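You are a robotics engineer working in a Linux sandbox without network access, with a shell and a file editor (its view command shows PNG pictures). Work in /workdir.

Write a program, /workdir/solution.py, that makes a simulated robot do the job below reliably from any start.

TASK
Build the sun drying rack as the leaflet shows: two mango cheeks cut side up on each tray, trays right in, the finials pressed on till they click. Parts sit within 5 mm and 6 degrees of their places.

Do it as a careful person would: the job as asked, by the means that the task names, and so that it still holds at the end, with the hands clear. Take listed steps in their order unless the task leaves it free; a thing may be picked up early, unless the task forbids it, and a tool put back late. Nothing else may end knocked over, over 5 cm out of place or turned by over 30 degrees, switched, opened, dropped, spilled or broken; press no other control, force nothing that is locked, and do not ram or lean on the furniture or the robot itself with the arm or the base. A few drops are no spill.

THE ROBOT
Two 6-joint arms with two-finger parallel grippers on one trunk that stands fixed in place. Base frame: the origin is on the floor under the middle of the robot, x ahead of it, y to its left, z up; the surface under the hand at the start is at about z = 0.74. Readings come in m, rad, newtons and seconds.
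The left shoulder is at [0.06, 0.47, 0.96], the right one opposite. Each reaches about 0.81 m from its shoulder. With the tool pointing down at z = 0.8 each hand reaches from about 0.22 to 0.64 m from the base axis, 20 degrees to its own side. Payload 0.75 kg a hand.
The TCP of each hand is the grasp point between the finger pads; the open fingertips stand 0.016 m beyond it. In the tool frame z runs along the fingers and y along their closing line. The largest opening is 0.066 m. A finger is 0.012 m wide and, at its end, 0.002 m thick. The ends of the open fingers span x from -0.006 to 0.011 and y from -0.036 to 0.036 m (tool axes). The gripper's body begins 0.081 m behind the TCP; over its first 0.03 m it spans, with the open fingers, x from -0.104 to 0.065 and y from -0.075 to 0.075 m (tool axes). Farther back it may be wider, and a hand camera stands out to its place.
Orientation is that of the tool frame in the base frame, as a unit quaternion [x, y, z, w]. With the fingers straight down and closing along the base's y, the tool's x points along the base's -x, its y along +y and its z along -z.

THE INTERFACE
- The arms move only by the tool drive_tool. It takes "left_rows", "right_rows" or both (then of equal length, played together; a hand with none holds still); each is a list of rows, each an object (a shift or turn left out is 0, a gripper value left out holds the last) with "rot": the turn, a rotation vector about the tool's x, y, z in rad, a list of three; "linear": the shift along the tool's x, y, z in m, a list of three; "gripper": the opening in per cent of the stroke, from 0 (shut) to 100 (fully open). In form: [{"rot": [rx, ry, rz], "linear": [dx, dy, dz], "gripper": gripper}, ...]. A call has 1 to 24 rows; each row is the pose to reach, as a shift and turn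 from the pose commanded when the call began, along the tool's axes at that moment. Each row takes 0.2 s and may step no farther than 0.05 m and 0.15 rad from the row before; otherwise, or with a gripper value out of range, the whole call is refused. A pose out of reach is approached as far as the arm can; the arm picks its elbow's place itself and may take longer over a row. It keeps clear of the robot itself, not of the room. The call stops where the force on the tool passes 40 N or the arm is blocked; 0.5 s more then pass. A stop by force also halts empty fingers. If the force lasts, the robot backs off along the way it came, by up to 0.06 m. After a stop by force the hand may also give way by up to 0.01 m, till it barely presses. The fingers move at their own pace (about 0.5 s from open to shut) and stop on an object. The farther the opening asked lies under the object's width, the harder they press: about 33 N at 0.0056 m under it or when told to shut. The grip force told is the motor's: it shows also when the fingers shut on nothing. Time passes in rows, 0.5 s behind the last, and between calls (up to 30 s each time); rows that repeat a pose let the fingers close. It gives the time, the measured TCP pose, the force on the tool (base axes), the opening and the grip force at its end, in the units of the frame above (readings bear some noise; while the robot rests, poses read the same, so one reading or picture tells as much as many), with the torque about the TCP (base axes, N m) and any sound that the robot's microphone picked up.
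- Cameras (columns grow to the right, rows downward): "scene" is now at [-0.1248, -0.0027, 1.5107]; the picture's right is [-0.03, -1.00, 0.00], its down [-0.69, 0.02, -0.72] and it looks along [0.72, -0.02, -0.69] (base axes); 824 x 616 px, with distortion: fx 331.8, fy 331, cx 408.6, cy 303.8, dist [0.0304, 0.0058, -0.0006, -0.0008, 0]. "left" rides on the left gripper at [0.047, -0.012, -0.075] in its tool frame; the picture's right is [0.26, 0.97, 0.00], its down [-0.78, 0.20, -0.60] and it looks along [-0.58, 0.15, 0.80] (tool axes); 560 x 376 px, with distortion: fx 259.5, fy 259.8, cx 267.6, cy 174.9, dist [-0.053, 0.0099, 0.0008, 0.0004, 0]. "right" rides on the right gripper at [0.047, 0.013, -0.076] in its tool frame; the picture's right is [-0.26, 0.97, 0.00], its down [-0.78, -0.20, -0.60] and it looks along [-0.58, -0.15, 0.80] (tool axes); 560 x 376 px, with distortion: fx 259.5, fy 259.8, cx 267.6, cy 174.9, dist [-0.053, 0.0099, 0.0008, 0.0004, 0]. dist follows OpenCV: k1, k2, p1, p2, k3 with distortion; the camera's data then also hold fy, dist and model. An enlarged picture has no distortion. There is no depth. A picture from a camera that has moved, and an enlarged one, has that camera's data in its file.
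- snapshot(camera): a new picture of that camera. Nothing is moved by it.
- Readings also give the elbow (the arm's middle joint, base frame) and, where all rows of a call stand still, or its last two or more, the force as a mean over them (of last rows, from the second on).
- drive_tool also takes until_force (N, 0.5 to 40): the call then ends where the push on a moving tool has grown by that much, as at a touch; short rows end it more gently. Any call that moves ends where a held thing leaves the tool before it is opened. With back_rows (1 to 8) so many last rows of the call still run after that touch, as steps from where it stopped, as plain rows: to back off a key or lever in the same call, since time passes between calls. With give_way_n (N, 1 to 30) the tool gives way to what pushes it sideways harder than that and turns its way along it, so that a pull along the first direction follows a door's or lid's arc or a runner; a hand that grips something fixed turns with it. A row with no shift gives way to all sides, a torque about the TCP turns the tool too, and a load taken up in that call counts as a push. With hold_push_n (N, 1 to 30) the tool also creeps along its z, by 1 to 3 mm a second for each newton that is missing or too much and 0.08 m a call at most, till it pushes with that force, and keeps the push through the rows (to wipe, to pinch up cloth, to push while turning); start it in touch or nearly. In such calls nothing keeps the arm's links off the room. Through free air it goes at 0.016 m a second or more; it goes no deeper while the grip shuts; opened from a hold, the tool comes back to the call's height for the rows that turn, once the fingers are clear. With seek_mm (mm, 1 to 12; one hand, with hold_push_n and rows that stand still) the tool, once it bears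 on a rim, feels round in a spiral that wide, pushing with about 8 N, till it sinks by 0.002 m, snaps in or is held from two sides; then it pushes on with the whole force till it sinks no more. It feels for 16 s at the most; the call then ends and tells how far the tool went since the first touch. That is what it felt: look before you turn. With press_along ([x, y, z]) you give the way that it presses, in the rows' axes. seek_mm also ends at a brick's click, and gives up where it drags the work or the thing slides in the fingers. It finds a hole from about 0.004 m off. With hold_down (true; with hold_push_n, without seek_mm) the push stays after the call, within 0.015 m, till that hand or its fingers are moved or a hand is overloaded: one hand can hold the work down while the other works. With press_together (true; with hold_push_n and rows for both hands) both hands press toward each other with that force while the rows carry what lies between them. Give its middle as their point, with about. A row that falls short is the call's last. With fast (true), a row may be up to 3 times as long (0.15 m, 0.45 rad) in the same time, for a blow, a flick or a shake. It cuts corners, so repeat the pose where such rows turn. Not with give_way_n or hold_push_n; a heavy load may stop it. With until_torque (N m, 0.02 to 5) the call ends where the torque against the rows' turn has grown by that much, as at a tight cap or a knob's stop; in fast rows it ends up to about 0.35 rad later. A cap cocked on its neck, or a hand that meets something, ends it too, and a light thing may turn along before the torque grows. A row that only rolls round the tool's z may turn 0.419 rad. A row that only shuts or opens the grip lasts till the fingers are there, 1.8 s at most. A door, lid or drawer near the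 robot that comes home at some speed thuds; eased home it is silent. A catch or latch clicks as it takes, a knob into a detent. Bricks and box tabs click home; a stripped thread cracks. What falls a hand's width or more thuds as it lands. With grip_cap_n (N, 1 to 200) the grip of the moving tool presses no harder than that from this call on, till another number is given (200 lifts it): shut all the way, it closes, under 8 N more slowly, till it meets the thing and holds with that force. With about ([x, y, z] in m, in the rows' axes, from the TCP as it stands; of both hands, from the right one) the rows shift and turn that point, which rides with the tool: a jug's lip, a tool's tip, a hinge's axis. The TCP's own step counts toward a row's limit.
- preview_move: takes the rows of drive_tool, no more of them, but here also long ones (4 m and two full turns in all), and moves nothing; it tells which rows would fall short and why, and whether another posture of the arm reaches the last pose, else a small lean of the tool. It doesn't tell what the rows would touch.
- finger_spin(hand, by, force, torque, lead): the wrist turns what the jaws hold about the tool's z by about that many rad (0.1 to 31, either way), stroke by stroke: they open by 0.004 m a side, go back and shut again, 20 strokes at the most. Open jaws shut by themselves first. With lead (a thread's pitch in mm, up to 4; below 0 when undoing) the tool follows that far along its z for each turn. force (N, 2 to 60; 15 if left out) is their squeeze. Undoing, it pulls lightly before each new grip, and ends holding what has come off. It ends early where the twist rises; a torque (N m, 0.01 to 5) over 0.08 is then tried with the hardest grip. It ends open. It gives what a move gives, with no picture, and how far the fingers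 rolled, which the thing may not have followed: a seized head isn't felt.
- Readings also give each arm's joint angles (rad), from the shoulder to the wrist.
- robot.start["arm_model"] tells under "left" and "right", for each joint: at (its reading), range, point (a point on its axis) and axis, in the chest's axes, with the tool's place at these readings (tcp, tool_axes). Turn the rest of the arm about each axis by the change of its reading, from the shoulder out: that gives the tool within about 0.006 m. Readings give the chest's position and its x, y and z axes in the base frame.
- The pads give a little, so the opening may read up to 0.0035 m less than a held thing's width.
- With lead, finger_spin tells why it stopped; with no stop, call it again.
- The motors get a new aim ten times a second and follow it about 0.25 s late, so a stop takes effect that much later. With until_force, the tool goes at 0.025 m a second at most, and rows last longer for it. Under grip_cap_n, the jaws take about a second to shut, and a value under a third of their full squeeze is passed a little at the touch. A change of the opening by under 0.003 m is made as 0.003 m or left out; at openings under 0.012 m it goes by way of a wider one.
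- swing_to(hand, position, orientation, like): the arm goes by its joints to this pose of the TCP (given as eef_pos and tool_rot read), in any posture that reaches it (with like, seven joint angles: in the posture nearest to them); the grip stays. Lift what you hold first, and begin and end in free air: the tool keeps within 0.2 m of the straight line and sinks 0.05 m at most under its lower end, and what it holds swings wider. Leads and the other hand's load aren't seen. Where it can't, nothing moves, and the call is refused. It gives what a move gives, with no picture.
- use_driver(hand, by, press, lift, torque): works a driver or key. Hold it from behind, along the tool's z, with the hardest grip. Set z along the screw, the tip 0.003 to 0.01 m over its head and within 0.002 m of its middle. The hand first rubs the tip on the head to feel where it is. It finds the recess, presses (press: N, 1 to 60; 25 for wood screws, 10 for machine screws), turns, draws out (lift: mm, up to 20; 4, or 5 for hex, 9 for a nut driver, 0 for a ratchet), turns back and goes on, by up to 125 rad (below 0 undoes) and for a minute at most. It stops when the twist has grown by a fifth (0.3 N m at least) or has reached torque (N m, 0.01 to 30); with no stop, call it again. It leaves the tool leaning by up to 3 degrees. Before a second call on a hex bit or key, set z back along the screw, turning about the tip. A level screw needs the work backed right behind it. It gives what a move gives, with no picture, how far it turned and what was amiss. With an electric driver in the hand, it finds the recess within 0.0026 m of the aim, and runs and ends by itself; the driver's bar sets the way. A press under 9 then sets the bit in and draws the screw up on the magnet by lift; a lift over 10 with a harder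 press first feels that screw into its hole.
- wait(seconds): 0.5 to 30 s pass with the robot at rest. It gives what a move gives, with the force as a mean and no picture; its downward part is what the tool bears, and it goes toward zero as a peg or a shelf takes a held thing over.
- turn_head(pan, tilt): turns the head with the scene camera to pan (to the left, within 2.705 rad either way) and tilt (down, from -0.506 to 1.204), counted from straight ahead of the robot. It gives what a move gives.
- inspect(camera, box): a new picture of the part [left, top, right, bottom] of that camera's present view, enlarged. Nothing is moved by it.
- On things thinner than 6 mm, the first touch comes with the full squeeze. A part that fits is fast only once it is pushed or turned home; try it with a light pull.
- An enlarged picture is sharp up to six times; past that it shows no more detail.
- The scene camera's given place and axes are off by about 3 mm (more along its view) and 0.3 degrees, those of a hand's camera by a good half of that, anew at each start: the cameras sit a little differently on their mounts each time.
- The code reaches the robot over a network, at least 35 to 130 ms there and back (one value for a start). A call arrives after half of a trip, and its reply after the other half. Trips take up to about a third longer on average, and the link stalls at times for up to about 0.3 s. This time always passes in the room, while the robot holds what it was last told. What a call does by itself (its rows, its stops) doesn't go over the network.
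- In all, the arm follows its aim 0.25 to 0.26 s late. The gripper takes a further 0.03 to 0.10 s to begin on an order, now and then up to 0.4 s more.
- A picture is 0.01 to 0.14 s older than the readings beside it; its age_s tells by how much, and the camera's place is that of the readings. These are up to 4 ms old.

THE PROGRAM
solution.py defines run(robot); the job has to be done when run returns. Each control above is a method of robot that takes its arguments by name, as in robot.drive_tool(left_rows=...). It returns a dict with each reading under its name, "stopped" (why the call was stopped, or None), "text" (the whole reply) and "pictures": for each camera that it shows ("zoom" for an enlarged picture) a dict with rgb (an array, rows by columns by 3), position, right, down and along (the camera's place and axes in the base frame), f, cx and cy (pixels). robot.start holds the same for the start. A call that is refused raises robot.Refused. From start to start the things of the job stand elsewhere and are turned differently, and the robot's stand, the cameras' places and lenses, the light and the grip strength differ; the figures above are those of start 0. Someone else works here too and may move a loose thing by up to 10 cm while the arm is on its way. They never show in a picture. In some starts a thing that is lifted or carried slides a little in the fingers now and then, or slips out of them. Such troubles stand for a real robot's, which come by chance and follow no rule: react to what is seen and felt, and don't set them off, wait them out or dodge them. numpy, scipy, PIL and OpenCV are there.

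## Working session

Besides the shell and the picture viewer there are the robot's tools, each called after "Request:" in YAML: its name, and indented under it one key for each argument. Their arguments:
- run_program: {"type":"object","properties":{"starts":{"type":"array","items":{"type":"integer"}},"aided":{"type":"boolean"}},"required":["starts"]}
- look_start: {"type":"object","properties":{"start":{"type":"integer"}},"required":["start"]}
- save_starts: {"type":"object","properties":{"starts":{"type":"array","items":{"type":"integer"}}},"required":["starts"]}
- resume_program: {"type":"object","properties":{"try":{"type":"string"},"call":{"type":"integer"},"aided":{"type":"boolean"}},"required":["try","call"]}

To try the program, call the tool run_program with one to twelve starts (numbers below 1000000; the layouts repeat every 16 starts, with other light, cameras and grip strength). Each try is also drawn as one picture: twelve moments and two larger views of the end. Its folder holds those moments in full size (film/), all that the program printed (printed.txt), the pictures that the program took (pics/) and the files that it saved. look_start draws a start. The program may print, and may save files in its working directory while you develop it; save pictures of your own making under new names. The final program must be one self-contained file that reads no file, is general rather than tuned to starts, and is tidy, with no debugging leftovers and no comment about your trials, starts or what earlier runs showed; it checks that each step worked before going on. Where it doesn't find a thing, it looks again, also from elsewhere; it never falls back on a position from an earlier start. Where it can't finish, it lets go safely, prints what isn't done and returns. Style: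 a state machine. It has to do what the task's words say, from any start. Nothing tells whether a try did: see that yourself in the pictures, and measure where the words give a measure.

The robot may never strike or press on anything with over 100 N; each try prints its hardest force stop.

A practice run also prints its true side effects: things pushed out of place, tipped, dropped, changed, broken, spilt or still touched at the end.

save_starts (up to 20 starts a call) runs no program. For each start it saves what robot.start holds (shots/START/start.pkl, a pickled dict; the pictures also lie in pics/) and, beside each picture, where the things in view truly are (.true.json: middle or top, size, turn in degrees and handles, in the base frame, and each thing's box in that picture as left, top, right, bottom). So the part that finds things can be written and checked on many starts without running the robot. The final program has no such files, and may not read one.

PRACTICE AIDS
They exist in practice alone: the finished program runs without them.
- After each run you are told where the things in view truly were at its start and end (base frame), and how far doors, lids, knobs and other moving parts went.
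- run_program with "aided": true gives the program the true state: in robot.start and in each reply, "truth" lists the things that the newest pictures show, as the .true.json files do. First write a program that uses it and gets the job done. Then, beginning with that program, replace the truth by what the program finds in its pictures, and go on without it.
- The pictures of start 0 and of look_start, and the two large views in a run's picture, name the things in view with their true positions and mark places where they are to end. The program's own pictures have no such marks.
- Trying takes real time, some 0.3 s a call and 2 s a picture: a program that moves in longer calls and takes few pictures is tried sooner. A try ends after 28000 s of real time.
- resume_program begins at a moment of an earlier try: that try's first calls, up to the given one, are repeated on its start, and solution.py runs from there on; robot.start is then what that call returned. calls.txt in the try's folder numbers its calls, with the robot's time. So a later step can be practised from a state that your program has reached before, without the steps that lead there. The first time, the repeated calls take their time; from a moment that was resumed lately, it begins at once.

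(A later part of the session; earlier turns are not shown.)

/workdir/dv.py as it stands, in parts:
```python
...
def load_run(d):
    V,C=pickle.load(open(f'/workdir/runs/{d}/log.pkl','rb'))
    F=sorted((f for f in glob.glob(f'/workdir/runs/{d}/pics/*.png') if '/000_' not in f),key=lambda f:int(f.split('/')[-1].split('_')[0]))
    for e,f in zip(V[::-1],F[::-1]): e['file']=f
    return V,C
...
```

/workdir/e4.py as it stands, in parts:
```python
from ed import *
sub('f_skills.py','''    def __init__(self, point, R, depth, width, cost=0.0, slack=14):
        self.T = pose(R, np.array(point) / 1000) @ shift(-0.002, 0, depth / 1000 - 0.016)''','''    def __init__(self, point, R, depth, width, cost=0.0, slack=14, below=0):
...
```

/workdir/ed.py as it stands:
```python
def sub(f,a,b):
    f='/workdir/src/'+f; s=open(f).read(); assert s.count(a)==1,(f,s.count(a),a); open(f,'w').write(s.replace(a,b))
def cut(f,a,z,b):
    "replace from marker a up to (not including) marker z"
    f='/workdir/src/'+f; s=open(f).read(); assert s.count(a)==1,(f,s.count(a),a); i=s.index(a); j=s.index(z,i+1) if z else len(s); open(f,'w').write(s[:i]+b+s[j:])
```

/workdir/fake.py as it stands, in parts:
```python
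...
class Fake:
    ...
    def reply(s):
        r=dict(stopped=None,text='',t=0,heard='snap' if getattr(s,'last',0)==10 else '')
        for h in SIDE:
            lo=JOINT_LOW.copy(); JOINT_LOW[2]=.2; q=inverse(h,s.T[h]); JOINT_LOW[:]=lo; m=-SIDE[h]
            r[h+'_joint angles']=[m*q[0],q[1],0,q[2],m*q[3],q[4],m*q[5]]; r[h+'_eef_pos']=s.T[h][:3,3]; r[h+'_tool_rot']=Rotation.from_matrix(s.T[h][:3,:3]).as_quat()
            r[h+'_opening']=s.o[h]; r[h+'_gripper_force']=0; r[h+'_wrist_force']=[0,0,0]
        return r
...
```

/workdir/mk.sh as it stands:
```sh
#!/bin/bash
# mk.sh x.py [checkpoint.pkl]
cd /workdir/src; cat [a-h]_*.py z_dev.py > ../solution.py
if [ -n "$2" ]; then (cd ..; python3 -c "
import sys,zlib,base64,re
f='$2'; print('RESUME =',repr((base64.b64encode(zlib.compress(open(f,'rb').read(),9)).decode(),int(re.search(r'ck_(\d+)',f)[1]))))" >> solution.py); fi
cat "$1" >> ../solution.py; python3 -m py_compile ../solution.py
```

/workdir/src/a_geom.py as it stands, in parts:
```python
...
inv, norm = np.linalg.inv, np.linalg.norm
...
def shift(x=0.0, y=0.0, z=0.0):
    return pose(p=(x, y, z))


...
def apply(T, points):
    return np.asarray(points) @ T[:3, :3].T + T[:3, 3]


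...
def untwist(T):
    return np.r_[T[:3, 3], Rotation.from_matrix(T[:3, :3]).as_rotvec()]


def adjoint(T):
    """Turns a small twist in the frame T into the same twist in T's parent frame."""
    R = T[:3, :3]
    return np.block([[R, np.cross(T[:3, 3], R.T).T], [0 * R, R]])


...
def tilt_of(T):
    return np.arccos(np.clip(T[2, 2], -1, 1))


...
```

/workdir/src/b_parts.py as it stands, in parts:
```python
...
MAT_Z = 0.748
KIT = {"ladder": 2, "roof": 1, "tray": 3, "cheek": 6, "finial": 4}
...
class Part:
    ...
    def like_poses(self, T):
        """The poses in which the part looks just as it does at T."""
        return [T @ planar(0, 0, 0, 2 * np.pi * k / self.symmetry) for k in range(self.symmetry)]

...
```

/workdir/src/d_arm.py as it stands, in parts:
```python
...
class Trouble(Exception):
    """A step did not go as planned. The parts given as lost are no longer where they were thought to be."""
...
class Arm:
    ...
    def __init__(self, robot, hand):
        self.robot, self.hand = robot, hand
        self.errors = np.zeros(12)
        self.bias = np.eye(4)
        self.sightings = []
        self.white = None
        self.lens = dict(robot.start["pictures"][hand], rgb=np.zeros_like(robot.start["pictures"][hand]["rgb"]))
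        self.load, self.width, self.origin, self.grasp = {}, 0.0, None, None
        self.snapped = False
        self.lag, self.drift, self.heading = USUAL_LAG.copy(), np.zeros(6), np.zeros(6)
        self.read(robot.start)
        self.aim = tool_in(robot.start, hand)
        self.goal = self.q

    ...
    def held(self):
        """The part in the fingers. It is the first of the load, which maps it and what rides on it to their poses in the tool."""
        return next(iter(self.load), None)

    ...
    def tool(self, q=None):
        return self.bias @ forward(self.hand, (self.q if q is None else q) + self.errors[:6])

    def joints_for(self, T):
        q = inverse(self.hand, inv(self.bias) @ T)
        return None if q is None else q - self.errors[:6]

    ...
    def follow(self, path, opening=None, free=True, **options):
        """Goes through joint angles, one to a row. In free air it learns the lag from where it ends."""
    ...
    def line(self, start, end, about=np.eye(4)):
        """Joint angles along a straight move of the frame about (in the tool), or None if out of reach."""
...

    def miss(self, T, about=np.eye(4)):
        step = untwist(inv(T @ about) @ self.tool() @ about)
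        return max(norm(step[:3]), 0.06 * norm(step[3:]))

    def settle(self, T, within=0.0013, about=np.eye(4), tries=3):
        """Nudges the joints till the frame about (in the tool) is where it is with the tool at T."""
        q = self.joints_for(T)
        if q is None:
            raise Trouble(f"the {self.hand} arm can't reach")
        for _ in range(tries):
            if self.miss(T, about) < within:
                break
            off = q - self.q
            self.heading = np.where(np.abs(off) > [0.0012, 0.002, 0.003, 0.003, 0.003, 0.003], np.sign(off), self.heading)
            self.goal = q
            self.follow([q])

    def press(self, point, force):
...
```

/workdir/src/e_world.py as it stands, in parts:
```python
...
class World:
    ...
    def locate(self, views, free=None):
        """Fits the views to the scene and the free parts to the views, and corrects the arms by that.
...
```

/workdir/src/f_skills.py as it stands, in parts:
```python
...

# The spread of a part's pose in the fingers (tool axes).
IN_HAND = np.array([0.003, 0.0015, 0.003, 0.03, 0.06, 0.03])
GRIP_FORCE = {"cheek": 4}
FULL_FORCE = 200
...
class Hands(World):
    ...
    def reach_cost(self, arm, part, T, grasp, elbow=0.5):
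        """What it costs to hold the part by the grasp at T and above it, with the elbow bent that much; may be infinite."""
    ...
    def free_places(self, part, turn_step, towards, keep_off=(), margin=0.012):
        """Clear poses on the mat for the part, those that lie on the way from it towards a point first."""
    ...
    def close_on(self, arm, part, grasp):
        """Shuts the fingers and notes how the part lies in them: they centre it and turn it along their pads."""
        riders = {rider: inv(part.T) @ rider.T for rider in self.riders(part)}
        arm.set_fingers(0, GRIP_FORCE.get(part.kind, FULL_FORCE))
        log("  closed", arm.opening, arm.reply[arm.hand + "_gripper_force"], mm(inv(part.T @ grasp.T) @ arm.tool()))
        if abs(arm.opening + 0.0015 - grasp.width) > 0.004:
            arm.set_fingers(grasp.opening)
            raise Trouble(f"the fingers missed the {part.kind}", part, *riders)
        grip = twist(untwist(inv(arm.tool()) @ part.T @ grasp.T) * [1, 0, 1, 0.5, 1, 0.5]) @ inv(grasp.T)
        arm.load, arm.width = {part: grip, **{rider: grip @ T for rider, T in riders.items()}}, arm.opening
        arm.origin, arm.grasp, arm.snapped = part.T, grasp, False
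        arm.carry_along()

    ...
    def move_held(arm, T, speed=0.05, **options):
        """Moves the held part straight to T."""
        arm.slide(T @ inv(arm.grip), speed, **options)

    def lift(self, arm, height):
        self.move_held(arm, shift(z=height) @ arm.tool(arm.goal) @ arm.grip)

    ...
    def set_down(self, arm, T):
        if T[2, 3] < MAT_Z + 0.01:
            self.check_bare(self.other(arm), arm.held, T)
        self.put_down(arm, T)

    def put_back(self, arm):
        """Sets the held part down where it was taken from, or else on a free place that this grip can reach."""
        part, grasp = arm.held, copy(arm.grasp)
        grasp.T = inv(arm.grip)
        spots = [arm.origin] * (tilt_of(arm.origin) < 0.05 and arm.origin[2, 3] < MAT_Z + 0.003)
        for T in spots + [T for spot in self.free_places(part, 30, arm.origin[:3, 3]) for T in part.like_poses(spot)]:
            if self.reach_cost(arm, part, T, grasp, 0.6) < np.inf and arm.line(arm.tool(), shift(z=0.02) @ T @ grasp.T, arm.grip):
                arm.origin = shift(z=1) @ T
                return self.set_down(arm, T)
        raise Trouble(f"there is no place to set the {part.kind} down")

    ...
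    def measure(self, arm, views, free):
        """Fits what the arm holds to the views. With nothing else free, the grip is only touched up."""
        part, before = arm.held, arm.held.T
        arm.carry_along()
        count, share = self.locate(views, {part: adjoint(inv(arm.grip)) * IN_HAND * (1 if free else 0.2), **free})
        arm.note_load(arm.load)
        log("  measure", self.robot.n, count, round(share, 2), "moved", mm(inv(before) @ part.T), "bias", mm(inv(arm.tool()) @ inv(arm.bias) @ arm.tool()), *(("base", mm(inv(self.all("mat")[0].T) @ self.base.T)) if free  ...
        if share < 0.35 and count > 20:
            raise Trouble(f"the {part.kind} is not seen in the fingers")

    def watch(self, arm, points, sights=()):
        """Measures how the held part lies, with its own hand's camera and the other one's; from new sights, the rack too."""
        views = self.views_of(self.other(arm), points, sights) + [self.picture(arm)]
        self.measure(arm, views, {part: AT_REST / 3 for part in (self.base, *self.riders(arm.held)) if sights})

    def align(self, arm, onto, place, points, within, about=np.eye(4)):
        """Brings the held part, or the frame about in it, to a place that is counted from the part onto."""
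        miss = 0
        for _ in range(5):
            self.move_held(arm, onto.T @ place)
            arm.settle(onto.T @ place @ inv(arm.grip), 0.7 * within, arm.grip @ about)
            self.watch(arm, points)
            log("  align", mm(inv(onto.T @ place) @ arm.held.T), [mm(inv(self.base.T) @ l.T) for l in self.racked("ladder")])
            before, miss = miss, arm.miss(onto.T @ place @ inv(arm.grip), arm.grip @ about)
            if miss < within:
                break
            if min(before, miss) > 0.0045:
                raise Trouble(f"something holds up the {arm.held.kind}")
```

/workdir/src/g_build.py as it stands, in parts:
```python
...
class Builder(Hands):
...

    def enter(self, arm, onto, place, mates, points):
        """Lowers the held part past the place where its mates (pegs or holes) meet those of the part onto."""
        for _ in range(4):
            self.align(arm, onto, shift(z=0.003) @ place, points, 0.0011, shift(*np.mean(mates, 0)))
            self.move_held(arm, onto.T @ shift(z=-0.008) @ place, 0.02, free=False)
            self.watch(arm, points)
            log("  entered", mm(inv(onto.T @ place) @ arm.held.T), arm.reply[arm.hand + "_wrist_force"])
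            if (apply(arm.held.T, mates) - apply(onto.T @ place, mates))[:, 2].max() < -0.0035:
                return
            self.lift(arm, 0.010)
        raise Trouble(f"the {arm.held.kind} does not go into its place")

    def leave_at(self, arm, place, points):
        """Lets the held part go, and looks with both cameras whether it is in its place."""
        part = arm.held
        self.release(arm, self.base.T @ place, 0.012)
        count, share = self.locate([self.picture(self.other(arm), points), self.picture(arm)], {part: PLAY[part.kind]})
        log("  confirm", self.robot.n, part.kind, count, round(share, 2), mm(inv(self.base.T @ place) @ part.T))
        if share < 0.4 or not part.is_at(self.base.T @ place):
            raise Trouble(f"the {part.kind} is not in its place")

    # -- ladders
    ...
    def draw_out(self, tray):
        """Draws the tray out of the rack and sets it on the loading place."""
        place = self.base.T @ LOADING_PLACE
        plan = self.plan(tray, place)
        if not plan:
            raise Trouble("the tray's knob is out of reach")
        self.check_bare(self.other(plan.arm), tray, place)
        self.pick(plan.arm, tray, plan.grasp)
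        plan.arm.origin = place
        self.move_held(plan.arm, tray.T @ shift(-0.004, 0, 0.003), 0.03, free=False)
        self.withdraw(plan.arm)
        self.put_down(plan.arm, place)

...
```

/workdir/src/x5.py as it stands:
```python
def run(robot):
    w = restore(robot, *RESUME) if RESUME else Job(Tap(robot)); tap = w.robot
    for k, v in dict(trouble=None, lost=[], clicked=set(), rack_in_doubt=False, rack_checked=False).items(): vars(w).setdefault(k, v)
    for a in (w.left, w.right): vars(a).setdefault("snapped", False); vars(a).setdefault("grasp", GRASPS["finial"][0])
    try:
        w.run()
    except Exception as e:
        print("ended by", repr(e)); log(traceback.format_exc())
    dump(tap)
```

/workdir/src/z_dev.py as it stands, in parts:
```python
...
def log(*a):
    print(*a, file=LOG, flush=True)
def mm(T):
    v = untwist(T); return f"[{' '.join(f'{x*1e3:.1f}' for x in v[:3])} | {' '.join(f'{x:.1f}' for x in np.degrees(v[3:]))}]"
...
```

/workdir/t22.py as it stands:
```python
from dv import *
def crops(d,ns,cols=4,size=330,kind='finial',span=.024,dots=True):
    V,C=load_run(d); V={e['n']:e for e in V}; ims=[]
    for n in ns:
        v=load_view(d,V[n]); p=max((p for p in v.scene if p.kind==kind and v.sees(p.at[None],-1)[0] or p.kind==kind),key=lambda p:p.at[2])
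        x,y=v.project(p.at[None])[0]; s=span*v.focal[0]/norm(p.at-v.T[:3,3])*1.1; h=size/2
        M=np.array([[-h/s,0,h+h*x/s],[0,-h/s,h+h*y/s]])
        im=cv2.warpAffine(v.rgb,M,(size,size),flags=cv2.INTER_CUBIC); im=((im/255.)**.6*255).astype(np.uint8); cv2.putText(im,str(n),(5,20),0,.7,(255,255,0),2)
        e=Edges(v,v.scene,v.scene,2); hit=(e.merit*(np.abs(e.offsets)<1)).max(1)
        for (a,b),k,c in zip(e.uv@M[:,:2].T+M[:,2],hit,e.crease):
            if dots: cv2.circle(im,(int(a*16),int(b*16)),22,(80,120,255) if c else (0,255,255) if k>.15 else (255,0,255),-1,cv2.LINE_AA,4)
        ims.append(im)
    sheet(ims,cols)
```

```bash
cd /workdir && grep -v "^   fits\|^  bare" runs/025_start5/log.txt | cut -c1-330 | sed -n 1,90p
```

```text
pick finial right grasp [-2.7 -2.7 24.0 | -58.0 140.0 15.5]
  recheck 717 finial 26 1.0 [-0.4 -0.2 -0.0 | 0.0 -0.0 -0.0]
  at grasp [0.4 0.2 -0.6 | -0.0 -0.3 -0.1]
  closed 0.0187 27.8 [-0.9 -0.4 -0.1 | 0.2 -0.3 0.0]
  measure 727 0 0.0 moved [0.0 0.0 -0.0 | -0.0 0.0 -0.0] bias [0.0 0.0 -0.0 | 0.0 -0.0 -0.0]
  measure 729 14 0.14 moved [0.1 0.1 -0.1 | 0.0 -0.0 -0.0] bias [0.0 0.0 -0.0 | 0.0 -0.0 -0.0]
  measure 736 29 0.76 moved [0.9 0.1 0.6 | -0.3 0.0 -0.0] bias [0.3 0.6 0.4 | -0.2 0.2 0.1] base [0.3 1.1 -0.0 | 0.0 -0.0 -0.4]
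  measure 739 31 0.84 moved [-1.0 0.2 -0.3 | 1.8 0.6 0.1] bias [-0.4 -0.1 0.1 | -0.1 0.1 0.1]
  align [-0.3 -0.2 0.1 | 1.9 0.6 0.0] ['[-1.3 65.9 10.4 | 0.5 -0.1 0.2]', '[-1.6 -64.5 10.8 | -0.4 0.1 -179.8]']
  measure 743 31 0.9 moved [-0.1 -0.2 -0.8 | -0.1 0.1 -0.0] bias [-0.8 0.0 -0.2 | -0.1 -0.1 0.2]
  align [-0.2 -1.0 -1.3 | -0.0 0.4 0.0] ['[-1.3 65.9 10.4 | 0.3 -0.1 0.2]', '[-1.6 -64.6 10.8 | -0.4 0.0 -179.8]']
TRIAL (2, 0) [-2.2 -1.0 1.7 | -0.0 0.4 0.0]
   # 744 997.9 ['the right tool went since the first touch: [-0.0002, 0.0025, -0.0073]', 'stopped in row 2 (right hand): it sank and bears again, or is held from two sides; the commanded pose is now the measured one']
  seek 3.6000000000000227 stopped in row 2 (right hand): it sank and bears again, or is held from two sides; the commanded pose is now the measured one [2.1, 1.4, 2.6] None
  measure 746 30 0.85 moved [-0.4 -2.4 1.0 | -2.5 2.7 -0.2] bias [-1.5 1.5 -0.5 | 0.0 0.2 0.2]
  RESULT [-0.1 0.4 -9.3 | -0.7 2.1 -0.2]
  offset guess [ 0.  -5.5 -4.1  0.5 -4.   0.1]
  still [2.7, 2.3, 2.5] [-0.2 0.4 -9.3 | -0.7 2.2 -0.3]
  lifted 20 [-0.8, -0.8, -6.6] [0.3 0.2 14.8 | -0.5 1.5 -0.1]
  swung t: 1001.4
left_eef_pos: [0.5312, 0.0704, 0.9994]
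left_tool_rot: [0.595, 0.779, -0.101, 0.17]
left_wr [-0.2, 0.1, 2.7] [-0.0 0.3 11.9 | -0.6 1.9 -0.1]
  measure 754 31 0.97 moved [0.1 2.0 0.2 | -0.7 1.8 0.1] bias [-0.1 0.1 0.2 | -0.1 -0.0 0.2]
  align [-0.4 3.6 -0.7 | -1.0 1.8 0.3] ['[-1.2 65.8 10.4 | 0.3 -0.1 0.2]', '[-1.4 -65.1 10.8 | -0.4 -0.7 -179.7]']
  measure 758 31 1.0 moved [0.3 0.4 -0.0 | 0.0 0.0 0.0] bias [0.3 -0.0 0.1 | -0.1 -0.0 0.2]
  align [0.4 1.1 -0.7 | -0.2 -0.0 0.2] ['[-1.2 65.8 10.4 | 0.3 -0.1 0.2]', '[-1.4 -65.0 10.8 | -0.4 -0.4 -179.7]']
TRIAL (0, 2) [0.4 -0.9 2.3 | -0.2 -0.0 0.2]
   # 759 1017.6 ['the right tool went since the first touch: [0.0015, -0.0007, -0.0067]', 'stopped in row 2 (right hand): it sank and bears again, or is held from two sides; the commanded pose is now the measured one']
  seek 11.0 stopped in row 2 (right hand): it sank and bears again, or is held from two sides; the commanded pose is now the measured one [-2.2, -1.0, -1.3] None
  measure 761 31 0.4 moved [0.2 -0.0 0.6 | 0.0 -0.1 -0.0] bias [0.6 -0.6 0.2 | -0.2 -0.0 0.1]
  RESULT [4.4 3.0 -7.1 | 2.1 -3.3 0.2]
  offset guess [1.2 2.2 2.6 0.5 2.4 0.3]
  still [-2.0, -0.8, -1.6] [4.4 2.8 -7.1 | 2.0 -3.4 0.3]
  lifted 20 [-1.5, -1.5, -5.7] [5.5 3.9 28.5 | 3.0 -5.0 0.4]
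  swung t: 1021.1
left_eef_pos: [0.5313, 0.0703, 0.9996]
left_tool_rot: [0.595, 0.779, -0.102, 0.17]
left_wr [0.4, 0.7, 3.2] [5.3 3.7 25.3 | 2.7 -4.7 0.4]
  measure 770 30 0.43 moved [0.6 0.3 0.4 | 0.1 -0.2 -0.0] bias [0.7 0.5 0.4 | 0.0 -0.2 0.2]
  align [-0.1 1.1 -0.4 | 0.2 -0.1 -0.0] ['[-1.2 65.8 10.4 | 0.4 -0.1 0.2]', '[-1.1 -64.9 10.8 | -0.4 -0.4 -179.6]']
TRIAL (-2, 0) [1.9 1.1 2.6 | 0.2 -0.1 -0.0]
   # 771 1043.7 ['the right tool went since the first touch: [-0.0008, 0.009, -0.0019]']
  seek 18.799999999999955 None [-1.9, 2.5, 11.4] None
  measure 773 29 0.4 moved [-0.4 -0.3 0.3 | -0.1 0.1 0.0] bias [-0.9 0.5 0.8 | -0.4 0.0 -0.2]
  RESULT [3.3 14.1 -8.2 | 1.5 -2.2 0.3]
  offset guess [ 12.7 -26.7 -13.5  12.4  -8.3  -0. ]
  still [-1.9, 1.7, 10.3] [3.2 14.0 -8.5 | 1.5 -2.2 0.3]
  lifted 20 [-8.5, -4.8, -7.6] [3.7 7.1 -1.2 | 0.1 -0.9 0.1]
  swung t: 1047.2
left_eef_pos: [0.5312, 0.0702, 0.9997]
left_tool_rot: [0.595, 0.779, -0.102, 0.17]
left_wr [1.5, 0.0, 4.5] [3.9 6.8 -3.9 | -0.1 -0.7 0.2]
  measure 782 30 0.31 moved [0.4 0.2 0.6 | 0.1 -0.2 -0.0] bias [1.5 0.7 -0.4 | 0.1 0.1 0.4]
Traceback (most recent call last):
  File "solution.py", line 1973, in run
    w.align(arm, ladder, shift(off[0] / 1e3, off[1] / 1e3, 0.003) @ top, points, 0.002)
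    ~~~~~~~^^^^^^^^^^^^^^^^^^^^^^^^^^^^^^^^^^^^^^^^^^^^^^^^^^^^^^^^^^^^^^^^^^^^^^^^^^^^
  File "solution.py", line 1518, in align
    self.watch(arm, points)
    ~~~~~~~~~~^^^^^^^^^^^^^
  File "solution.py", line 1510, in watch
    self.measure(arm, views, {part: AT_REST / 3 for part in (self.base, *self.riders(arm.held)) if sights})
    ~~~~~~~~~~~~^^^^^^^^^^^^^^^^^^^^^^^^^^^^^^^^^^^^^^^^^^^^^^^^^^^^^^^^^^^^^^^^^^^^^^^^^^^^^^^^^^^^^^^^^^^
  File "solution.py", line 1505, in measure
    raise Trouble(f"the {part.kind} is not seen in the fingers")
<run_path>.Trouble: the finial is not seen in the fingers
```

```bash
cd /workdir && python3 -c "
from t22 import *
V,C=load_run('025_start5'); print([(e['n'],e['hand']) for e in V])
crops('025_start5',[727,729,742,743,745,746,757,758,760,761,769,770,772,773,781,782],cols=4,size=330,span=.03,dots=True)"
```

```text
[(717, 'right'), (727, 'left'), (729, 'left'), (735, 'left'), (736, 'right'), (738, 'left'), (739, 'right'), (742, 'left'), (743, 'right'), (745, 'left'), (746, 'right'), (753, 'left'), (754, 'right'), (757, 'left'), (758, 'right'), (760, 'left'), (761, 'right'), (769, 'left'), (770, 'right'), (772, 'left'), (773, 'right'), (781, 'left'), (782, 'right')]
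```

View /workdir/pics/a.png

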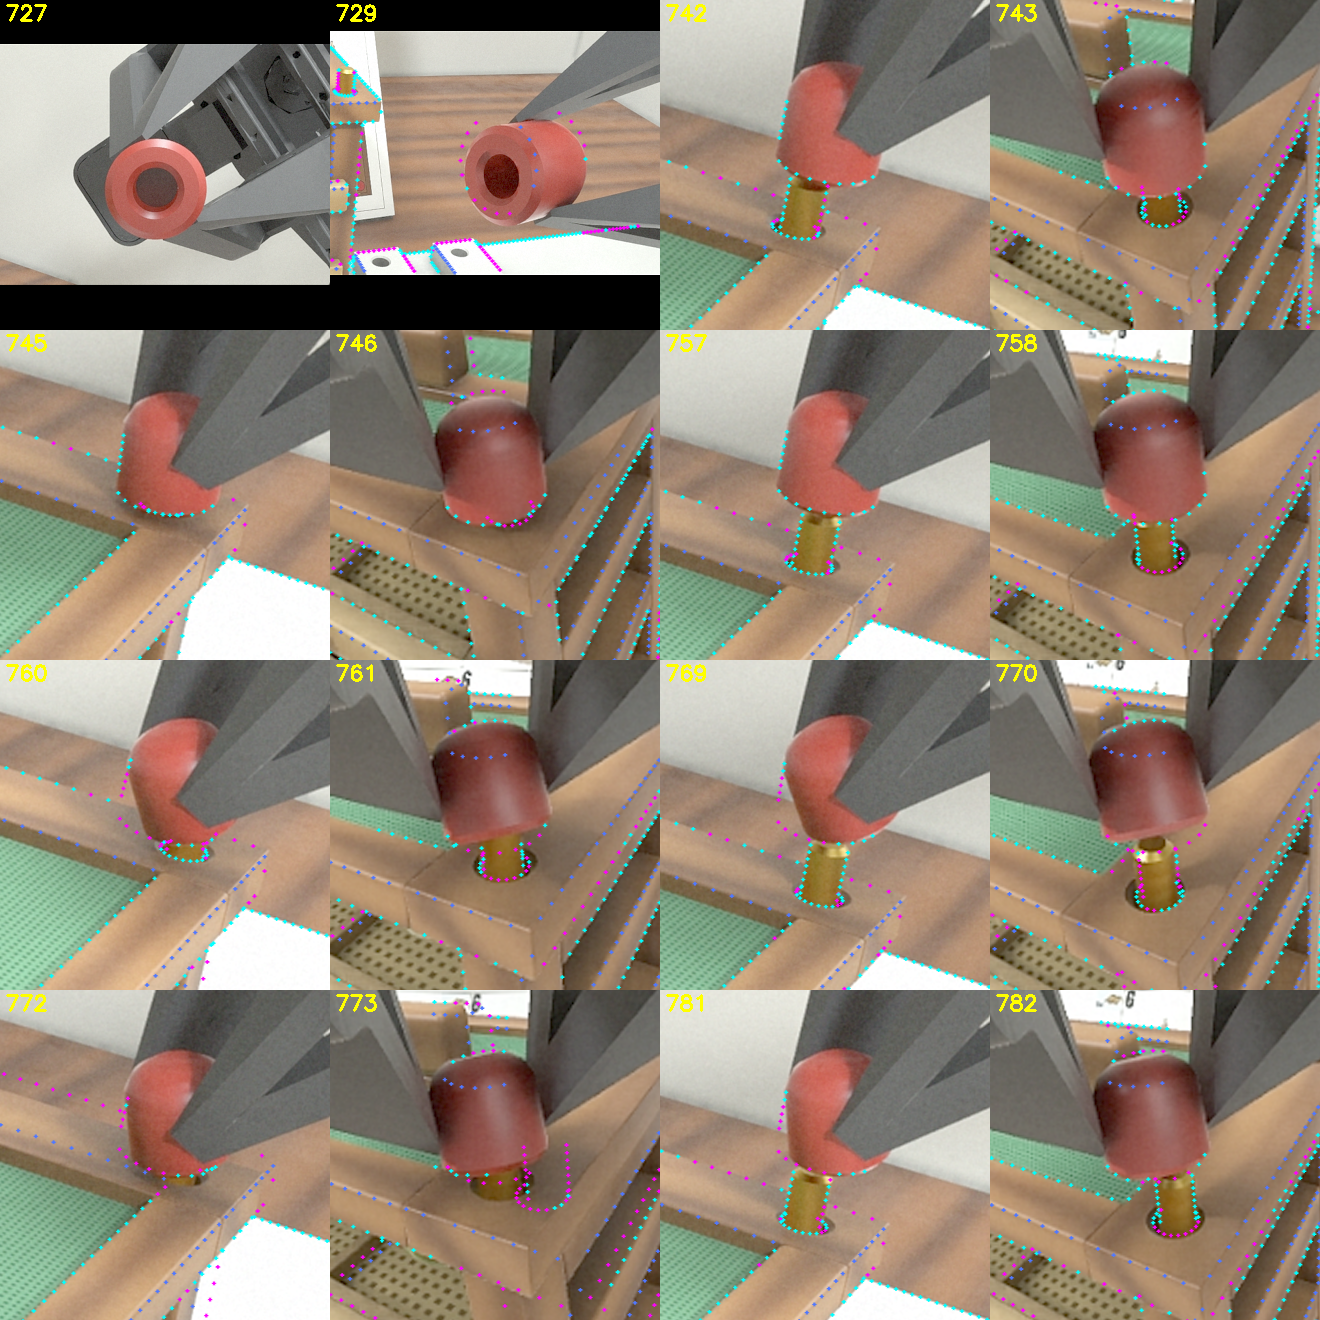

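```bash
cd /workdir && cat ed.py
python3 - <<'EOF'
from ed import *
sub('d_arm','''    def miss(self, T, about=np.eye(4)):
        step = untwist(inv(T @ about) @ self.tool() @ about)
        return max(norm(step[:3]), 0.06 * norm(step[3:]))

    def settle(self, T, within=0.0013, about=np.eye(4), tries=3):
        """Nudges the joints till the frame about (in the tool) is where it is with the tool at T."""
        q = self.joints_for(T)
        if q is None:
            raise Trouble(f"the {self.hand} arm can't reach")
        for _ in range(tries):
            if self.miss(T, about) < within:
                break
            off = q - self.q
            self.heading = np.where(np.abs(off) > [0.0012, 0.002, 0.003, 0.003, 0.003, 0.003], np.sign(off), self.heading)
            self.goal = q
            self.follow([q])
''','''    def miss(self, T, about=np.eye(4), height=1.0):
        """How far the frame about (in the tool) is from where it is with the tool at T; height weighs the vertical part."""
        way = ((self.tool() - T) @ about)[:3, 3] * [1, 1, height]
        return max(norm(way), 0.06 * norm(untwist(inv(T) @ self.tool())[3:]))

    def nudge(self, T, **options):
        """One short step to T, for which each joint sets out from where it really rests."""
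        q = self.joints_for(T)
        if q is None:
            raise Trouble(f"the {self.hand} arm can't reach")
        off = q - self.q
        self.heading = np.where(np.abs(off) > [0.0012, 0.002, 0.003, 0.003, 0.003, 0.003], np.sign(off), self.heading)
        self.goal = q
        self.follow([q], **options)

    def settle(self, T, within, about=np.eye(4), tries=3, height=1.0):
        for _ in range(tries):
            if self.miss(T, about, height) > within:
                self.nudge(T)
''')
sub('f_skills','''        spots = [arm.origin] * (tilt_of(arm.origin) < 0.05 and arm.origin[2, 3] < MAT_Z + 0.003)
        for T in spots + [T for spot in self.free_places(part, 30, arm.origin[:3, 3]) for T in part.like_poses(spot)]:
            if self.reach_cost(arm, part, T, grasp, 0.6) < np.inf and arm.line(arm.tool(), shift(z=0.02) @ T @ grasp.T, arm.grip):
                arm.origin = shift(z=1) @ T
                return self.set_down(arm, T)
''','''        spots = [T for T in arm.origins if tilt_of(T) < 0.05 and T[2, 3] < MAT_Z + 0.003]
        spots += [T for spot in self.free_places(part, 30, part.at) for T in part.like_poses(spot)]
        arm.origins = []
        for T in spots:
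            if self.reach_cost(arm, part, T, grasp, 0.6) < np.inf and arm.line(arm.tool(), shift(z=0.02) @ T @ grasp.T, arm.grip):
                return self.set_down(arm, T)
''')
sub('f_skills','arm.origin, arm.grasp, arm.snapped = part.T, grasp, False','arm.origins, arm.grasp, arm.snapped = [part.T], grasp, False')
sub('g_build','plan.arm.origin = place','plan.arm.origins = [place]')
sub('d_arm','self.load, self.width, self.origin, self.grasp = {}, 0.0, None, None','self.load, self.width, self.origins, self.grasp = {}, 0.0, [], None')
sub('f_skills','''# The spread of a part's pose in the fingers (tool axes).
IN_HAND = np.array([0.003, 0.0015, 0.003, 0.03, 0.06, 0.03])
''','''# The spread of a part's pose between the pads (tool axes); a finial turns there most easily.
PADS = shift(0.002, 0, 0.010)
IN_HAND = {kind: np.array([0.003, 0.0015, 0.003, 0.03, 0.25 if kind == "finial" else 0.06, 0.03]) for kind in KIT}
''')
sub('f_skills','''        count, share = self.locate(views, {part: adjoint(inv(arm.grip)) * IN_HAND * (1 if free else 0.2), **free})
''','''        spread = adjoint(inv(arm.grip) @ PADS) * IN_HAND[part.kind] * (1 if free else 0.2)
        count, share = self.locate(views, {part: spread, **free})
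''')
sub('f_skills','''            arm.settle(onto.T @ place @ inv(arm.grip), 0.7 * within, arm.grip @ about)
''','''            arm.settle(onto.T @ place @ inv(arm.grip), 0.7 * within, arm.grip @ about, height=height)
''')
sub('f_skills','arm.miss(onto.T @ place @ inv(arm.grip), arm.grip @ about)','arm.miss(onto.T @ place @ inv(arm.grip), arm.grip @ about, height)')
sub('f_skills','def align(self, arm, onto, place, points, within, about=np.eye(4)):','def align(self, arm, onto, place, points, within, about, height=1.0):')
cut('g_build','    def enter(self','    def leave_at(','''    def enter(self, arm, onto, place, mates, points):
        """Lowers the held part past the place where its mates (pegs or holes) meet those of the part onto.

        Where it comes to rest on their chamfers, it is eased towards their middle."""
        middle = shift(*np.mean(mates, 0))
        for _ in range(3):
            self.align(arm, onto, shift(z=0.004) @ place, points, 0.0013, middle, height=0.45)
            self.move_held(arm, onto.T @ shift(z=-0.008) @ place, 0.02, free=False)
            for depth in (0.009, 0.010, 0.011, None):
                self.watch(arm, points)
                log("  entered", mm(inv(onto.T @ place) @ arm.held.T), arm.reply[arm.hand + "_wrist_force"])
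                off = apply(inv(onto.T) @ arm.held.T, mates) - apply(place, mates)
                if off[:, 2].max() < -0.0035 and norm(off[:, :2], axis=1).max() < 0.003:
                    return
                if not depth or norm(off[:, :2], axis=1).max() > 0.004:
                    break
                arm.nudge(onto.T @ shift(*-0.7 * off.mean(0)[:2], -depth) @ place @ inv(arm.grip), free=False)
            self.lift(arm, 0.016)
        raise Trouble(f"the {arm.held.kind} does not go into its place")

''')
EOF
grep -n "origin\b" src/[a-h]*.py; grep -n "settle(" src/[a-h]*.py
sed -i 's/vars(a).setdefault("snapped", False);/vars(a).setdefault("snapped", False); vars(a).setdefault("origins", []);/' src/x5.py
./mk.sh x5.py runs/020_start5/ck_0715_press_finial.pkl
```

```text
def sub(f,a,b):
    f='/workdir/src/'+f; s=open(f).read(); assert s.count(a)==1,(f,s.count(a),a); open(f,'w').write(s.replace(a,b))
def cut(f,a,z,b):
    "replace from marker a up to (not including) marker z"
    f='/workdir/src/'+f; s=open(f).read(); assert s.count(a)==1,(f,s.count(a),a); i=s.index(a); j=s.index(z,i+1) if z else len(s); open(f,'w').write(s[:i]+b+s[j:])
src/d_arm.py:56:        self.load, self.width, self.origin, self.grasp = {}, 0.0, None, None
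src/f_skills.py:199:        arm.origin, arm.grasp, arm.snapped = part.T, grasp, False
src/f_skills.py:250:        spots = [arm.origin] * (tilt_of(arm.origin) < 0.05 and arm.origin[2, 3] < MAT_Z + 0.003)
src/f_skills.py:251:        for T in spots + [T for spot in self.free_places(part, 30, arm.origin[:3, 3]) for T in part.like_poses(spot)]:
src/f_skills.py:253:                arm.origin = shift(z=1) @ T
src/g_build.py:152:        plan.arm.origin = place
src/d_arm.py:211:    def settle(self, T, within=0.0013, about=np.eye(4), tries=3):
src/f_skills.py:183:        arm.settle(between(T, arm.tool(arm.goal), 1), 0.002, tries=1)
src/f_skills.py:185:        arm.settle(T, 0.002, tries=2)
src/f_skills.py:230:        arm.settle(shift(z=0.006) @ T @ inv(arm.grip), 0.0015, arm.grip)
src/f_skills.py:321:            arm.settle(onto.T @ place @ inv(arm.grip), 0.7 * within, arm.grip @ about)
src/g_build.py:91:        arm.settle(ladder.T @ second.grasp.T, 0.002)
src/g_build.py:216:        arm.settle(shift(z=0.007) @ T, 0.0015)Traceback (most recent call last):
  File "<stdin>", line 2, in <module>
  File "/workdir/ed.py", line 2, in sub
    f='/workdir/src/'+f; s=open(f).read(); assert s.count(a)==1,(f,s.count(a),a); open(f,'w').write(s.replace(a,b))
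                           ~~~~^^^
FileNotFoundError: [Errno 2] No such file or directory: '/workdir/src/d_arm'
```

```bash
cd /workdir && sed -i "s#f='/workdir/src/'+f;#f='/workdir/src/'+f.replace('.py','')+'.py';#" ed.py && python3 - <<'EOF'
from ed import *
sub('d_arm','''    def miss(self, T, about=np.eye(4)):
        step = untwist(inv(T @ about) @ self.tool() @ about)
        return max(norm(step[:3]), 0.06 * norm(step[3:]))

    def settle(self, T, within=0.0013, about=np.eye(4), tries=3):
        """Nudges the joints till the frame about (in the tool) is where it is with the tool at T."""
        q = self.joints_for(T)
        if q is None:
            raise Trouble(f"the {self.hand} arm can't reach")
        for _ in range(tries):
            if self.miss(T, about) < within:
                break
            off = q - self.q
            self.heading = np.where(np.abs(off) > [0.0012, 0.002, 0.003, 0.003, 0.003, 0.003], np.sign(off), self.heading)
            self.goal = q
            self.follow([q])
''','''    def miss(self, T, about=np.eye(4), height=1.0):
        """How far the frame about (in the tool) is from where it is with the tool at T; height weighs the vertical part."""
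        way = ((self.tool() - T) @ about)[:3, 3] * [1, 1, height]
        return max(norm(way), 0.06 * norm(untwist(inv(T) @ self.tool())[3:]))

    def nudge(self, T, **options):
        """One short step to T, for which each joint sets out from where it really rests."""
        q = self.joints_for(T)
        if q is None:
            raise Trouble(f"the {self.hand} arm can't reach")
        off = q - self.q
        self.heading = np.where(np.abs(off) > [0.0012, 0.002, 0.003, 0.003, 0.003, 0.003], np.sign(off), self.heading)
        self.goal = q
        self.follow([q], **options)

    def settle(self, T, within, about=np.eye(4), tries=3, height=1.0):
        for _ in range(tries):
            if self.miss(T, about, height) > within:
                self.nudge(T)
''')
sub('f_skills','''        spots = [arm.origin] * (tilt_of(arm.origin) < 0.05 and arm.origin[2, 3] < MAT_Z + 0.003)
        for T in spots + [T for spot in self.free_places(part, 30, arm.origin[:3, 3]) for T in part.like_poses(spot)]:
            if self.reach_cost(arm, part, T, grasp, 0.6) < np.inf and arm.line(arm.tool(), shift(z=0.02) @ T @ grasp.T, arm.grip):
                arm.origin = shift(z=1) @ T
                return self.set_down(arm, T)
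''','''        spots = [T for T in arm.origins if tilt_of(T) < 0.05 and T[2, 3] < MAT_Z + 0.003]
        spots += [T for spot in self.free_places(part, 30, part.at) for T in part.like_poses(spot)]
        arm.origins = []
        for T in spots:
            if self.reach_cost(arm, part, T, grasp, 0.6) < np.inf and arm.line(arm.tool(), shift(z=0.02) @ T @ grasp.T, arm.grip):
                return self.set_down(arm, T)
''')
sub('f_skills','arm.origin, arm.grasp, arm.snapped = part.T, grasp, False','arm.origins, arm.grasp, arm.snapped = [part.T], grasp, False')
sub('g_build','plan.arm.origin = place','plan.arm.origins = [place]')
sub('d_arm','self.load, self.width, self.origin, self.grasp = {}, 0.0, None, None','self.load, self.width, self.origins, self.grasp = {}, 0.0, [], None')
sub('f_skills','''# The spread of a part's pose in the fingers (tool axes).
IN_HAND = np.array([0.003, 0.0015, 0.003, 0.03, 0.06, 0.03])
''','''# The spread of a part's pose between the pads (tool axes); a finial turns there most easily.
PADS = shift(0.002, 0, 0.010)
IN_HAND = {kind: np.array([0.003, 0.0015, 0.003, 0.03, 0.25 if kind == "finial" else 0.06, 0.03]) for kind in KIT}
''')
sub('f_skills','''        count, share = self.locate(views, {part: adjoint(inv(arm.grip)) * IN_HAND * (1 if free else 0.2), **free})
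''','''        spread = adjoint(inv(arm.grip) @ PADS) * IN_HAND[part.kind] * (1 if free else 0.2)
        count, share = self.locate(views, {part: spread, **free})
''')
sub('f_skills','''            arm.settle(onto.T @ place @ inv(arm.grip), 0.7 * within, arm.grip @ about)
''','''            arm.settle(onto.T @ place @ inv(arm.grip), 0.7 * within, arm.grip @ about, height=height)
''')
sub('f_skills','arm.miss(onto.T @ place @ inv(arm.grip), arm.grip @ about)','arm.miss(onto.T @ place @ inv(arm.grip), arm.grip @ about, height)')
sub('f_skills','def align(self, arm, onto, place, points, within, about=np.eye(4)):','def align(self, arm, onto, place, points, within, about, height=1.0):')
cut('g_build','    def enter(self','    def leave_at(','''    def enter(self, arm, onto, place, mates, points):
        """Lowers the held part past the place where its mates (pegs or holes) meet those of the part onto.

        Where it comes to rest on their chamfers, it is eased towards their middle."""
        middle = shift(*np.mean(mates, 0))
        for _ in range(3):
            self.align(arm, onto, shift(z=0.004) @ place, points, 0.0013, middle, height=0.45)
            self.move_held(arm, onto.T @ shift(z=-0.008) @ place, 0.02, free=False)
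            for depth in (0.009, 0.010, 0.011, None):
                self.watch(arm, points)
                log("  entered", mm(inv(onto.T @ place) @ arm.held.T), arm.reply[arm.hand + "_wrist_force"])
                off = apply(inv(onto.T) @ arm.held.T, mates) - apply(place, mates)
                if off[:, 2].max() < -0.0035 and norm(off[:, :2], axis=1).max() < 0.003:
                    return
                if not depth or norm(off[:, :2], axis=1).max() > 0.004:
                    break
                arm.nudge(onto.T @ shift(*-0.7 * off.mean(0)[:2], -depth) @ place @ inv(arm.grip), free=False)
            self.lift(arm, 0.016)
        raise Trouble(f"the {arm.held.kind} does not go into its place")

''')
EOF
grep -n "origin\b" src/[a-h]*.py
./mk.sh x5.py runs/020_start5/ck_0715_press_finial.pkl
```

```text
(no output)
```

Request:
resume_program:
  try: "runs/020_start5"
  call: 715

```text
start 5: the program ran to its end; ended at 1186 s after 177 calls; force stops 0; side effects: none; picture: runs/026_start5/film.png
truly, at the start (base frame, m): ladder side middle [0.625, -0.207, 0.842], turned -90.0 degrees; ladder side middle [0.625, -0.272, 0.842], turned -90.0 degrees; cane tray middle [0.623, 0.118, 0.757], turned -90.0 degrees; mango cheek middle [0.391, -0.181, 0.759], turned 55.0 degrees; mango cheek middle [0.497, -0.232, 0.759], turned -5.0 degrees; cane tray middle [0.623, 0.283, 0.757], turned -90.0 degrees; mango cheek middle [0.422, -0.337, 0.759], turned 5.0 degrees; mango cheek middle [0.497, -0.337, 0.759], turned 0.0 degrees; cane tray middle [0.461, 0.283, 0.757], turned -90.0 degrees; mango cheek middle [0.411, -0.435, 0.759], turned -25.0 degrees; mango cheek middle [0.497, -0.442, 0.759], turned 5.0 degrees; net roof middle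 [0.662, -0.411, 0.763], turned -157.0 degrees; red finial middle [0.411, 0.166, 0.758], turned -117.0 degrees; red finial middle [0.485, 0.158, 0.758], turned -90.0 degrees; red finial middle [0.447, -0.009, 0.758], turned -87.0 degrees; red finial middle [0.514, 0.065, 0.758], turned -87.0 degrees
truly, at the end (base frame, m): ladder side middle [0.62, -0.007, 0.85], turned -90.0 degrees; ladder side middle [0.621, -0.126, 0.851], turned 90.0 degrees; cane tray middle [0.603, -0.066, 0.795], turned -90.0 degrees; mango cheek middle [0.62, -0.093, 0.801], turned 90.0 degrees; cane tray middle [0.603, -0.066, 0.887], turned -90.0 degrees; mango cheek middle [0.621, -0.094, 0.847], turned 90.0 degrees; cane tray middle [0.603, -0.066, 0.841], turned -90.0 degrees; mango cheek middle [0.619, -0.037, 0.893], turned -90.0 degrees; mango cheek middle [0.621, -0.091, 0.893], turned 90.0 degrees; net roof middle [0.621, -0.066, 0.937], turned -90.0 degrees; red finial middle [0.666, -0.002, 0.942], turned -138.0 degrees; red finial middle [0.574, -0.002, 0.942], turned -102.0 degrees; red finial middle [0.667, -0.131, 0.942], turned -87.0 degrees; red finial middle [0.575, -0.13, 0.942], turned -87.0 degrees
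The rack is built.
```

```bash
cd /workdir && grep "entered\|align\|checkpoint\|pressed\|confirm\|TROUBLE\|rack" runs/026_start5/log.txt | cut -c1-90 ; nproc
```

```text
== checkpoint 715 set_finial t 939.3 0
  align [0.3 0.1 0.0 | -0.0 0.5 0.0] ['[-1.4 65.9 10.4 | 0.3 -0.1 0.2]', '[-1.7 -64.2 10.8
  entered [0.5 0.1 -8.7 | 0.6 -0.6 -0.1] [3.4, 3.5, 5.9]
  confirm 736 finial 60 0.81 [-1.0 0.7 1.6 | 0.0 -0.1 -0.0]
== checkpoint 736 press_finial t 964.8 29
  pressed 16 True [2.2 0.1 0.4 | 0.1 0.0 0.4] [3.2, 1.4, 4.9]
== checkpoint 745 set_finial t 977.3 44
  align [0.2 -0.9 -0.4 | -0.9 -0.4 0.1] ['[-1.3 65.8 10.4 | 0.4 -0.1 0.1]', '[-1.8 -64.2 1
  entered [0.8 -0.4 -2.5 | -0.4 -0.1 0.1] [-11.3, 8.6, 2.6]
  entered [-0.2 -0.0 -8.5 | 1.4 0.6 0.1] [3.9, -2.1, 3.0]
  confirm 784 finial 55 0.8 [-0.9 -0.2 1.5 | 0.2 0.5 -0.0]
== checkpoint 784 press_finial t 1032.4 106
  pressed 16 True [-0.7 -0.4 0.2 | 0.2 0.1 0.0] [-3.6, 8.2, 6.8]
== checkpoint 794 set_finial t 1048.6 125
  align [-2.0 0.7 -2.0 | 0.5 0.1 -0.1] ['[-1.1 65.8 10.4 | 0.3 -0.1 0.1]', '[-1.6 -64.3 10
  align [0.6 0.3 -0.3 | 2.0 -1.8 0.0] ['[-1.1 65.8 10.4 | 0.2 -0.1 0.1]', '[-1.6 -64.4 10.
  align [-0.4 -0.6 1.9 | -1.6 1.5 -0.2] ['[-1.1 65.7 10.4 | 0.2 -0.1 0.1]', '[-1.6 -64.4 1
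  align [-0.3 -0.6 0.7 | -0.6 0.6 -0.0] ['[-1.1 65.7 10.4 | 0.2 -0.1 0.1]', '[-1.5 -64.5 1
  entered [1.1 -0.1 -2.7 | 1.6 -0.7 -0.1] [2.2, 2.5, 9.8]
  entered [1.1 0.4 -2.5 | 0.4 -0.6 -0.1] [-11.5, -7.2, 1.8]
  entered [0.8 0.2 -8.0 | 3.5 -2.8 -0.1] [2.5, 0.8, 3.3]
  confirm 833 finial 54 0.83 [-0.6 1.8 1.7 | 3.8 2.0 -0.0]
== checkpoint 833 press_finial t 1090.1 178
  pressed 16 True [0.6 -1.8 -0.0 | 0.2 -0.3 -0.1] [3.1, 2.1, 2.3]
== checkpoint 842 set_finial t 1103.9 192
  align [-0.5 1.5 -0.3 | 0.5 0.9 0.3] ['[-1.1 65.8 10.4 | 0.3 -0.1 0.1]', '[-1.5 -65.1 10.
  align [-0.0 0.1 -0.3 | -0.1 0.2 -0.1] ['[-1.1 65.9 10.4 | 0.2 -0.1 0.1]', '[-1.5 -65.0 1
  entered [-0.2 0.9 -6.9 | -2.4 1.1 0.3] [2.4, -2.1, 3.4]
  confirm 870 finial 62 0.83 [-2.1 -0.6 2.2 | -2.9 1.1 -0.0]
== checkpoint 870 press_finial t 1138.8 230
  pressed 16 False [0.6 -2.2 1.9 | 0.2 -0.2 -0.5] [-2.7, -3.0, 5.9]
  pressed 24 False [0.2 -1.0 1.0 | 0.0 -0.3 -0.2] [4.2, 5.8, 5.7]
  pressed 30 True [1.0 -1.1 1.1 | 0.0 -0.1 -0.1] [0.0, -0.9, 3.7]
== checkpoint 881 check_rack t 1161.9 256
  rack 891 [-0.4 1.0 -0.0 | 0.0 -0.0 -0.2] [('ladder', 353, 0.83, '[-0.4 65.8 10.1 | 0.2 -
2
```

```bash
cd /workdir && python3 - <<'EOF'
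from ed import *
sub('d_arm','''        return max(norm(way), 0.06 * norm(untwist(inv(T) @ self.tool())[3:]))
''','''        lever = min([0.06] + [part.shape.reach for part in self.load])
        return max(norm(way), lever * norm(untwist(inv(T) @ self.tool())[3:]))
''')
sub('d_arm','lever = min([0.06] + [part.shape.reach for part in self.load])','lever = min(0.06, self.held.shape.reach if self.held else 1)')
EOF
./mk.sh x5.py
```

```text
(no output)
```

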